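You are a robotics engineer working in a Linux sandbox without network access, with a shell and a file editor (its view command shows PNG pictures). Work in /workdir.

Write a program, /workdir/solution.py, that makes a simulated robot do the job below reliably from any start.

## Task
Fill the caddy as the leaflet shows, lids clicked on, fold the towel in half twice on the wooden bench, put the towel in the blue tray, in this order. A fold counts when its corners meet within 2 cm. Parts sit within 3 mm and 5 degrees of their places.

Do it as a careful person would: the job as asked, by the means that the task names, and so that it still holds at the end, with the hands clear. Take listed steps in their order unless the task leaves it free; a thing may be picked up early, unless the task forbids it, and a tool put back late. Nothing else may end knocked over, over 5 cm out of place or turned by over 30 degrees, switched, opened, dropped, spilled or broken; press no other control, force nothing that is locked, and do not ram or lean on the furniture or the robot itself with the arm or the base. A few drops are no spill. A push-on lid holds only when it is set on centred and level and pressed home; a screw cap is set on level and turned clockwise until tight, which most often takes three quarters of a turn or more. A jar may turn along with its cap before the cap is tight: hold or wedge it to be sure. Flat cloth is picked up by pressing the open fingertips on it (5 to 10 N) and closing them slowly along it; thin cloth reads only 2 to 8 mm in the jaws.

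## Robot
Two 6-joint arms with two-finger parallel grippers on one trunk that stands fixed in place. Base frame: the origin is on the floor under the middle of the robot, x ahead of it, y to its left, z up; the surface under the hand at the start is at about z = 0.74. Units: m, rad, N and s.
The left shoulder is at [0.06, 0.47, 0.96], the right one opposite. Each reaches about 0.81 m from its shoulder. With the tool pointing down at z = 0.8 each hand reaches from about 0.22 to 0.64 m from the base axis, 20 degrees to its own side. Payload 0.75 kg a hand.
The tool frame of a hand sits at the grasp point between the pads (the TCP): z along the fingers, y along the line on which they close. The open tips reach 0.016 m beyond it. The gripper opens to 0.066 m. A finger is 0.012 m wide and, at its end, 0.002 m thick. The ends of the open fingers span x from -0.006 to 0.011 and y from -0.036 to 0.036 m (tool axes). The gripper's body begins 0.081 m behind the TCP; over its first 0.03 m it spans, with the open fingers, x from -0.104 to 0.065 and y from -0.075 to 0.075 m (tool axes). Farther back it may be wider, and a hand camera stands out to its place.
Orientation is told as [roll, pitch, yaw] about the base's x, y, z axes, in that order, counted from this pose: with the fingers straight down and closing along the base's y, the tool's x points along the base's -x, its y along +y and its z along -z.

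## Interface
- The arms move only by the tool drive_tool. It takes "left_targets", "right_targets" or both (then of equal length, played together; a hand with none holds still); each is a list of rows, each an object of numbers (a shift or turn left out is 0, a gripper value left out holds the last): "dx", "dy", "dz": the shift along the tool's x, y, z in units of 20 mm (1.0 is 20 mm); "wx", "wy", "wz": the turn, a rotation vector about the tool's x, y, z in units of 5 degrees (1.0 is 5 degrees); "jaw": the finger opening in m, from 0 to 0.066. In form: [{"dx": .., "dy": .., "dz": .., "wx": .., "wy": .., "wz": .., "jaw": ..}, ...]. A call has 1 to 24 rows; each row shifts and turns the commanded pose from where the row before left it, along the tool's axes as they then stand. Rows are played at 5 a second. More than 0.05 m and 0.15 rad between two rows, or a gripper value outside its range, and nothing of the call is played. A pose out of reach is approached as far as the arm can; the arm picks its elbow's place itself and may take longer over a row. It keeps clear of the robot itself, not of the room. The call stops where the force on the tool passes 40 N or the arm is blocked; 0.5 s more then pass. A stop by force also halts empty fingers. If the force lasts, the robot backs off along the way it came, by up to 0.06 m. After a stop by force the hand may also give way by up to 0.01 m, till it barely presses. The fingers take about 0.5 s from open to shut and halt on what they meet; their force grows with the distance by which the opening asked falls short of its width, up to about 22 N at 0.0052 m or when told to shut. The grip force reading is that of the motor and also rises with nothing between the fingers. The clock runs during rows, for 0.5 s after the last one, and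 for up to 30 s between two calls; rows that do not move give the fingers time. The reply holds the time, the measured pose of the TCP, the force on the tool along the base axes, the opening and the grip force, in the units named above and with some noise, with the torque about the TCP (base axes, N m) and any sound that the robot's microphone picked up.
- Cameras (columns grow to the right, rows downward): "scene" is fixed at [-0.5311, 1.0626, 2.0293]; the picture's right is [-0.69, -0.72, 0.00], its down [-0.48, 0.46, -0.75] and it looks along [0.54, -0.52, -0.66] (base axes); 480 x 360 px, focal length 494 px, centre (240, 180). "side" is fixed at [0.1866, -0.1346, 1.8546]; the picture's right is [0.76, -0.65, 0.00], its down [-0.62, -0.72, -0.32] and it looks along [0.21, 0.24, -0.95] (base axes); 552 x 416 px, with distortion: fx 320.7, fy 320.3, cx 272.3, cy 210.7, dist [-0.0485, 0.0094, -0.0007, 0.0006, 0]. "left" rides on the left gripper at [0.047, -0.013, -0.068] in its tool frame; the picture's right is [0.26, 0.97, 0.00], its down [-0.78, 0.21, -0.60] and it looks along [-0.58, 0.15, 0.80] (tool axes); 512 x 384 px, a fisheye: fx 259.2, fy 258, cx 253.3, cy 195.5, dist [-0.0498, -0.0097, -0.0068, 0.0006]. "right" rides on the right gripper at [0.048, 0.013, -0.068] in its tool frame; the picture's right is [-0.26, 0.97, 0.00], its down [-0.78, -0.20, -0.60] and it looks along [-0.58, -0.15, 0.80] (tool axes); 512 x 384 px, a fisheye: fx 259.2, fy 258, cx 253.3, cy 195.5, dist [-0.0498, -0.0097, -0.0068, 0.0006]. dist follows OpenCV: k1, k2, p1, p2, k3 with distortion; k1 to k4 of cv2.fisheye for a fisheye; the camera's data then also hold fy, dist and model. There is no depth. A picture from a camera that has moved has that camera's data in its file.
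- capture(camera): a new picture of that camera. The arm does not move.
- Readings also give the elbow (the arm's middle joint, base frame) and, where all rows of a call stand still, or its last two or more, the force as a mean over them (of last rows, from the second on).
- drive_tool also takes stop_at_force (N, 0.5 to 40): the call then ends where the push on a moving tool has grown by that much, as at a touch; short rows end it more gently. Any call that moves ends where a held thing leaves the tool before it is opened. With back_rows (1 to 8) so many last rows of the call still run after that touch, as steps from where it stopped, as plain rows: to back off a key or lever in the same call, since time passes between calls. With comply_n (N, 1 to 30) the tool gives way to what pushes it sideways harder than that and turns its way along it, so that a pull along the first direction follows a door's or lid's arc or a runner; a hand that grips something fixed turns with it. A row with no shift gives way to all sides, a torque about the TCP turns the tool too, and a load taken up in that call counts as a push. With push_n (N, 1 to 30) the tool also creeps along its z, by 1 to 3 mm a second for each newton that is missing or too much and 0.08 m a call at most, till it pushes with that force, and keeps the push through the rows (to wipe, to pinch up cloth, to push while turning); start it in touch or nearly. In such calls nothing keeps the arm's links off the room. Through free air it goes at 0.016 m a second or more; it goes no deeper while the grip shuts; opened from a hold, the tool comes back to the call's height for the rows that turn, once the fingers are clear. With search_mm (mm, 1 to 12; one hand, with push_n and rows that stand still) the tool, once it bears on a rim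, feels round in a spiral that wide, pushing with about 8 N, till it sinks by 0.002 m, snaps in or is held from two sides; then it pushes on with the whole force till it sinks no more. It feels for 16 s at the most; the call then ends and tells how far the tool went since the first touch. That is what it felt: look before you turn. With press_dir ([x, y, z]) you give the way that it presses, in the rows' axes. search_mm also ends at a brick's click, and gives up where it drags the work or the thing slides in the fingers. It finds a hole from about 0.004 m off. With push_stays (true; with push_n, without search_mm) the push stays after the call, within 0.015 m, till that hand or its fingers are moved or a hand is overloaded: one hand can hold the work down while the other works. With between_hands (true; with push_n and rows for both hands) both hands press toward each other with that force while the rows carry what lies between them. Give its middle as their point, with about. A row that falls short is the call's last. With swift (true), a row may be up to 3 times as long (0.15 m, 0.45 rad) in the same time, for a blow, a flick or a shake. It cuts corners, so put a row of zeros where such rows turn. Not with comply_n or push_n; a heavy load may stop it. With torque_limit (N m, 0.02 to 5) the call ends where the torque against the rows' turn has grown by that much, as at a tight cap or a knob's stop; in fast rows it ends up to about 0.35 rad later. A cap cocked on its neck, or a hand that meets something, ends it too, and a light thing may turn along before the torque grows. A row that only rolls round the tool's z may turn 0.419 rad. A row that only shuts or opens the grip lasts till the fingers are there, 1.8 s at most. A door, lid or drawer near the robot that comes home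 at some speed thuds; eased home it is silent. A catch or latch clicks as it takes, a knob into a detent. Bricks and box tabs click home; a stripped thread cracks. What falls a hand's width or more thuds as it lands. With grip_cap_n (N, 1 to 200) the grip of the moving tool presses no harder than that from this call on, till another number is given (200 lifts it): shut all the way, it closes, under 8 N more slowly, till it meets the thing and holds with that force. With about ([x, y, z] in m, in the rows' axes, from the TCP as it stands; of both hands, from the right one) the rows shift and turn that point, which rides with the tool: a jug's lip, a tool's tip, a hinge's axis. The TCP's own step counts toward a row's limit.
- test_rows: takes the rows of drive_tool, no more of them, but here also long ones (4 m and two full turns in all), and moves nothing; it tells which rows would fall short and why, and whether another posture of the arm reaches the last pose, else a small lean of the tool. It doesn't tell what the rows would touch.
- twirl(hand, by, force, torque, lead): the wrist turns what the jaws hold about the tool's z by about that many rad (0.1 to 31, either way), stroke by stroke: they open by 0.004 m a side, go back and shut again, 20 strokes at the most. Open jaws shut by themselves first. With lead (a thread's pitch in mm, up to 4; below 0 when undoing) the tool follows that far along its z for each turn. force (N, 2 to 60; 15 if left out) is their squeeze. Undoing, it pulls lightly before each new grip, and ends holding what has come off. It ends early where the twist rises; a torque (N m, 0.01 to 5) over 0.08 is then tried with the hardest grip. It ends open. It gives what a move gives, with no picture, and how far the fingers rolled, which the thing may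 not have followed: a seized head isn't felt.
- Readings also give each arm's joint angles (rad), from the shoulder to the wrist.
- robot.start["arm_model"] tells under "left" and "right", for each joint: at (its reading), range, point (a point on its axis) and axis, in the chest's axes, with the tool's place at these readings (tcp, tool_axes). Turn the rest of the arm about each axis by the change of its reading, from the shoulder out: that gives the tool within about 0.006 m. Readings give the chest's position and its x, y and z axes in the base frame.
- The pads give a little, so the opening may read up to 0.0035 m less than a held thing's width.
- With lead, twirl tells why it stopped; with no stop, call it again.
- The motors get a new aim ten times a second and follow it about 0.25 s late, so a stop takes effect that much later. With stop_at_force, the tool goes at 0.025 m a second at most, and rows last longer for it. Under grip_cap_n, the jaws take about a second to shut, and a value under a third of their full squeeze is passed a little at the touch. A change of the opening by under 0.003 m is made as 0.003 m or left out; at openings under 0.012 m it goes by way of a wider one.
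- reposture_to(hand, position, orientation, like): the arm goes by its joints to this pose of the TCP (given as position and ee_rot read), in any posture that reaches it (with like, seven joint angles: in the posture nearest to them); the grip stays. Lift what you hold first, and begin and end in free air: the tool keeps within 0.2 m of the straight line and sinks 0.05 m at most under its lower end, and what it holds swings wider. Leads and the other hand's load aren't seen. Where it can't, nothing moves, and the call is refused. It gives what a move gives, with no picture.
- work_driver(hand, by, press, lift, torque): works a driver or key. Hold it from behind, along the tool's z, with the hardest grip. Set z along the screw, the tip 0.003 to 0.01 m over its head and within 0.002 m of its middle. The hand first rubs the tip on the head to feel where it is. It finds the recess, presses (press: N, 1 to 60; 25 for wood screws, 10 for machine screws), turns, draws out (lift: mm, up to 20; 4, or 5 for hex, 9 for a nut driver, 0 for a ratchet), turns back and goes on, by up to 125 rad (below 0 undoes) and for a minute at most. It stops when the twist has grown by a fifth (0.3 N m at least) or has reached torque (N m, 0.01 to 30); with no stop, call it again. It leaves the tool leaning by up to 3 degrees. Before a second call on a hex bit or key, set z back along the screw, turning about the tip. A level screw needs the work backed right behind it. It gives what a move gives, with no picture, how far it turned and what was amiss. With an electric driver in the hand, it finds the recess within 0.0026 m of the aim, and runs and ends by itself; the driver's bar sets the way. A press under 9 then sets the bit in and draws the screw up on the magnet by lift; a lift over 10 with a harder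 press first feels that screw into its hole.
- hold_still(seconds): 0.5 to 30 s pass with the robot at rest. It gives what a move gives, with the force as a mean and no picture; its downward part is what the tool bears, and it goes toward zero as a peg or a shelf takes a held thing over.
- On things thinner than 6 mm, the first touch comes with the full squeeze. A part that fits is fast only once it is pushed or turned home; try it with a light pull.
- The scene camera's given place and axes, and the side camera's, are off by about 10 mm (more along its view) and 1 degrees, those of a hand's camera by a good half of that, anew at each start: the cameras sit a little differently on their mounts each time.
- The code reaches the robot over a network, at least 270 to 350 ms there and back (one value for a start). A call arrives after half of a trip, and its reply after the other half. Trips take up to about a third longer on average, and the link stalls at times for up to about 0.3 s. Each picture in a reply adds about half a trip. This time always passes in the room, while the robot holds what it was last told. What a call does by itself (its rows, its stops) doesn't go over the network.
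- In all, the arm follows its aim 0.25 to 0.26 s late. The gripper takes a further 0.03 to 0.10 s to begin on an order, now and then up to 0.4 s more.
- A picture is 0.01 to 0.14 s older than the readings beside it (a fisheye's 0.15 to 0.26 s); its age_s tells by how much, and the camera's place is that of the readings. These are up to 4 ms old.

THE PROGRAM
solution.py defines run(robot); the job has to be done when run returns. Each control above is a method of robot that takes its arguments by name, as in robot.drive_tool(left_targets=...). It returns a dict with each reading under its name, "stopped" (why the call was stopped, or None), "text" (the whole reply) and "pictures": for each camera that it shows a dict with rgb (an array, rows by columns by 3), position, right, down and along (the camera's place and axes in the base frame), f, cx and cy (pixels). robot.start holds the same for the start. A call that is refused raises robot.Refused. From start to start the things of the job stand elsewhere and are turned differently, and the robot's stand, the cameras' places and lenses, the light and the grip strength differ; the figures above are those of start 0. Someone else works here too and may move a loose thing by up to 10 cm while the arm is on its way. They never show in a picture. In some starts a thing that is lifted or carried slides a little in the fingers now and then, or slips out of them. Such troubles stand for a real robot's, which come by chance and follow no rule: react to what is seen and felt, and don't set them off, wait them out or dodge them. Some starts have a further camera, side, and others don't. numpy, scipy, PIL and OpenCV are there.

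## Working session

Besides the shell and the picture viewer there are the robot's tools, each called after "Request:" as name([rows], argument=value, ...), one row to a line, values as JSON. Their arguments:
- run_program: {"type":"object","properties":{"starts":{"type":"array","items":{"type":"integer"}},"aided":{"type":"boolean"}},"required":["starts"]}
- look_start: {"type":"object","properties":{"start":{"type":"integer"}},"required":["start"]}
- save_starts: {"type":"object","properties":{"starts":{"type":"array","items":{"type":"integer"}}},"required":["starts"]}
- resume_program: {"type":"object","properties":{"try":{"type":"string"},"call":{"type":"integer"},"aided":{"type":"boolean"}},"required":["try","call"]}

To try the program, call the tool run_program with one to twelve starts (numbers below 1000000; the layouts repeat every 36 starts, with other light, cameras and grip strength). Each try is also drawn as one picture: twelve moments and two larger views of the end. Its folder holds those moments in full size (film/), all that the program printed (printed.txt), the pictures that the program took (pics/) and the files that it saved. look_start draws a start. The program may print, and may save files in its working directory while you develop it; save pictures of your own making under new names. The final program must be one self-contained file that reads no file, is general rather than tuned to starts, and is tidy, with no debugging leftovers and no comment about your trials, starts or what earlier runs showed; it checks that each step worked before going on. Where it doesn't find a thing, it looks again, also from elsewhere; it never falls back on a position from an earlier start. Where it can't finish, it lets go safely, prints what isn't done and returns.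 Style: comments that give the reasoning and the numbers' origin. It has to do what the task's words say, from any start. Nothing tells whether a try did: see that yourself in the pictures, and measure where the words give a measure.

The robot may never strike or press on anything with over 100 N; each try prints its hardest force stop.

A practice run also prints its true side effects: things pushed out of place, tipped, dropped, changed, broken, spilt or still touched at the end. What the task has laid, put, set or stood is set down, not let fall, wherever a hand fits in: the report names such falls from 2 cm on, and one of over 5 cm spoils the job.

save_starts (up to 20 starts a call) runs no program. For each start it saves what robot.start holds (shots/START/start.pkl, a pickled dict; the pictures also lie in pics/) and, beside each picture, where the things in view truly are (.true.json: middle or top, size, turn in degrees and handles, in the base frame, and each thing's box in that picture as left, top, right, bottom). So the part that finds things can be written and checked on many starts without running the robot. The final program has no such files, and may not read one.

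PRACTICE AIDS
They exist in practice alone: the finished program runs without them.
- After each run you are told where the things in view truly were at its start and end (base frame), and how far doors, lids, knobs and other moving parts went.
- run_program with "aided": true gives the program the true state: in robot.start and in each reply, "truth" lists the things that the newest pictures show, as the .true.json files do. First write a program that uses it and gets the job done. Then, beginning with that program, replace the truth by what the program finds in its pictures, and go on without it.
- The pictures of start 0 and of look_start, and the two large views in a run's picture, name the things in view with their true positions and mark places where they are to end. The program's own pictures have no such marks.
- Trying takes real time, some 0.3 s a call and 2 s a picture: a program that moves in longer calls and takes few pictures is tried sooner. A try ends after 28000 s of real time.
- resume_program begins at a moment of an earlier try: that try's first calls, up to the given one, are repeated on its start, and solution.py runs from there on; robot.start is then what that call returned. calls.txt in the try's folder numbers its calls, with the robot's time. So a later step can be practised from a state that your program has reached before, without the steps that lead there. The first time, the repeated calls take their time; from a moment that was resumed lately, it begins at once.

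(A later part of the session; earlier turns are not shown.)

Request:
run_program(starts=[363,365], aided=true)

```text
start 363: the program ran to its end; ended at 602 s after 356 calls; force stops 0; side effects: none; picture: runs/102_start363/film.png
truly, at the start (base frame, m): topping caddy middle [0.272, 0.323, 0.755], turned -91.0 degrees; syrup bottle middle [0.478, 0.332, 0.799], turned 111.0 degrees; oil bottle middle [0.569, 0.428, 0.799], turned 66.0 degrees; sugar shaker middle [0.389, 0.399, 0.772], turned 84.0 degrees; cocoa shaker middle [0.486, 0.532, 0.772], turned -131.0 degrees; bottle lid middle [0.453, 0.456, 0.757], turned 95.0 degrees; bottle lid middle [0.381, 0.471, 0.757], turned 12.0 degrees; shaker lid middle [0.383, 0.283, 0.747], turned -26.0 degrees; shaker lid middle [0.645, 0.349, 0.747], turned -134.0 degrees; towel middle [0.402, 0.004, 0.741], its own corners [[0.236, -0.229, 0.741], [0.554, -0.233, 0.741], [0.561, 0.229, 0.741], [0.244, 0.232, 0.743]], 100% lying open; wooden bench top [0.51, 0.0, 0.74], turned -90.0 degrees; blue tray top [0.365, -0.365, 0.745], turned -90.0 degrees
truly, at the end (base frame, m): topping caddy middle [0.272, 0.323, 0.755], turned -91.0 degrees; syrup bottle middle [0.304, 0.354, 0.807], turned 128.0 degrees; oil bottle middle [0.303, 0.292, 0.807], turned 99.0 degrees; sugar shaker middle [0.242, 0.356, 0.78], turned 95.0 degrees; cocoa shaker middle [0.241, 0.294, 0.78], turned -111.0 degrees; bottle lid middle [0.304, 0.354, 0.854], turned 97.0 degrees; bottle lid middle [0.303, 0.292, 0.854], turned 31.0 degrees; shaker lid middle [0.241, 0.294, 0.811], turned 102.0 degrees; shaker lid middle [0.242, 0.356, 0.811], turned -123.0 degrees; towel middle [0.365, -0.396, 0.755], its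 own corners [[0.398, -0.271, 0.746], [0.407, -0.287, 0.751], [0.406, -0.283, 0.748], [0.411, -0.288, 0.746]], 22% lying open; wooden bench top [0.51, 0.0, 0.74], turned -90.0 degrees; blue tray top [0.365, -0.365, 0.745], turned -90.0 degrees; blue tray middle [0.365, -0.365, 0.755], turned -90.0 degrees

start 365: the program ran to its end; ended at 645 s after 356 calls; force stops 0; side effects: none; picture: runs/102_start365/film.png
truly, at the start (base frame, m): topping caddy middle [0.326, 0.36, 0.755], turned -92.0 degrees; syrup bottle middle [0.797, 0.372, 0.799], turned -175.0 degrees; oil bottle middle [0.639, 0.44, 0.799], turned 38.0 degrees; sugar shaker middle [0.671, 0.339, 0.772], turned 57.0 degrees; cocoa shaker middle [0.341, 0.502, 0.772], turned 148.0 degrees; bottle lid middle [0.447, 0.574, 0.757], turned -73.0 degrees; bottle lid middle [0.656, 0.53, 0.757], turned 168.0 degrees; shaker lid middle [0.504, 0.312, 0.747], turned 3.0 degrees; shaker lid middle [0.553, 0.389, 0.747], turned 26.0 degrees; towel middle [0.402, 0.053, 0.741], its own corners [[0.232, -0.177, 0.741], [0.55, -0.186, 0.741], [0.565, 0.275, 0.741], [0.248, 0.284, 0.743]], 100% lying open; wooden bench top [0.56, 0.05, 0.74], turned -90.0 degrees; blue tray top [0.415, -0.315, 0.745], turned -90.0 degrees; blue tray middle [0.415, -0.315, 0.755], turned -90.0 degrees
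truly, at the end (base frame, m): topping caddy middle [0.326, 0.36, 0.755], turned -92.0 degrees; syrup bottle middle [0.358, 0.391, 0.807], turned 131.0 degrees; oil bottle middle [0.356, 0.329, 0.807], turned 70.0 degrees; sugar shaker middle [0.295, 0.392, 0.78], turned 72.0 degrees; cocoa shaker middle [0.294, 0.331, 0.78], turned 178.0 degrees; bottle lid middle [0.358, 0.391, 0.854], turned -90.0 degrees; bottle lid middle [0.356, 0.329, 0.854], turned 161.0 degrees; shaker lid middle [0.295, 0.392, 0.811], turned 20.0 degrees; shaker lid middle [0.294, 0.331, 0.811], turned 35.0 degrees; towel middle [0.413, -0.343, 0.754], its own corners [[0.449, -0.227, 0.75], [0.45, -0.227, 0.749], [0.448, -0.23, 0.747], [0.454, -0.236, 0.746]], 21% lying open; wooden bench top [0.56, 0.05, 0.74], turned -90.0 degrees; blue tray top [0.415, -0.315, 0.745], turned -90.0 degrees; blue tray middle [0.415, -0.315, 0.755], turned -90.0 degrees
```

```bash
cd /workdir; cp dev/build_v11.py solution.py; cmp solution.py runs/101_start363/solution.py && echo restored; for d in runs/102_*; do echo $d; grep -n -B3 -A2 "STOPPED\|LOST\|ASTRAY" $d/out.txt | cut -c1-230; done
```

```text
restored
runs/102_start363
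runs/102_start365
```

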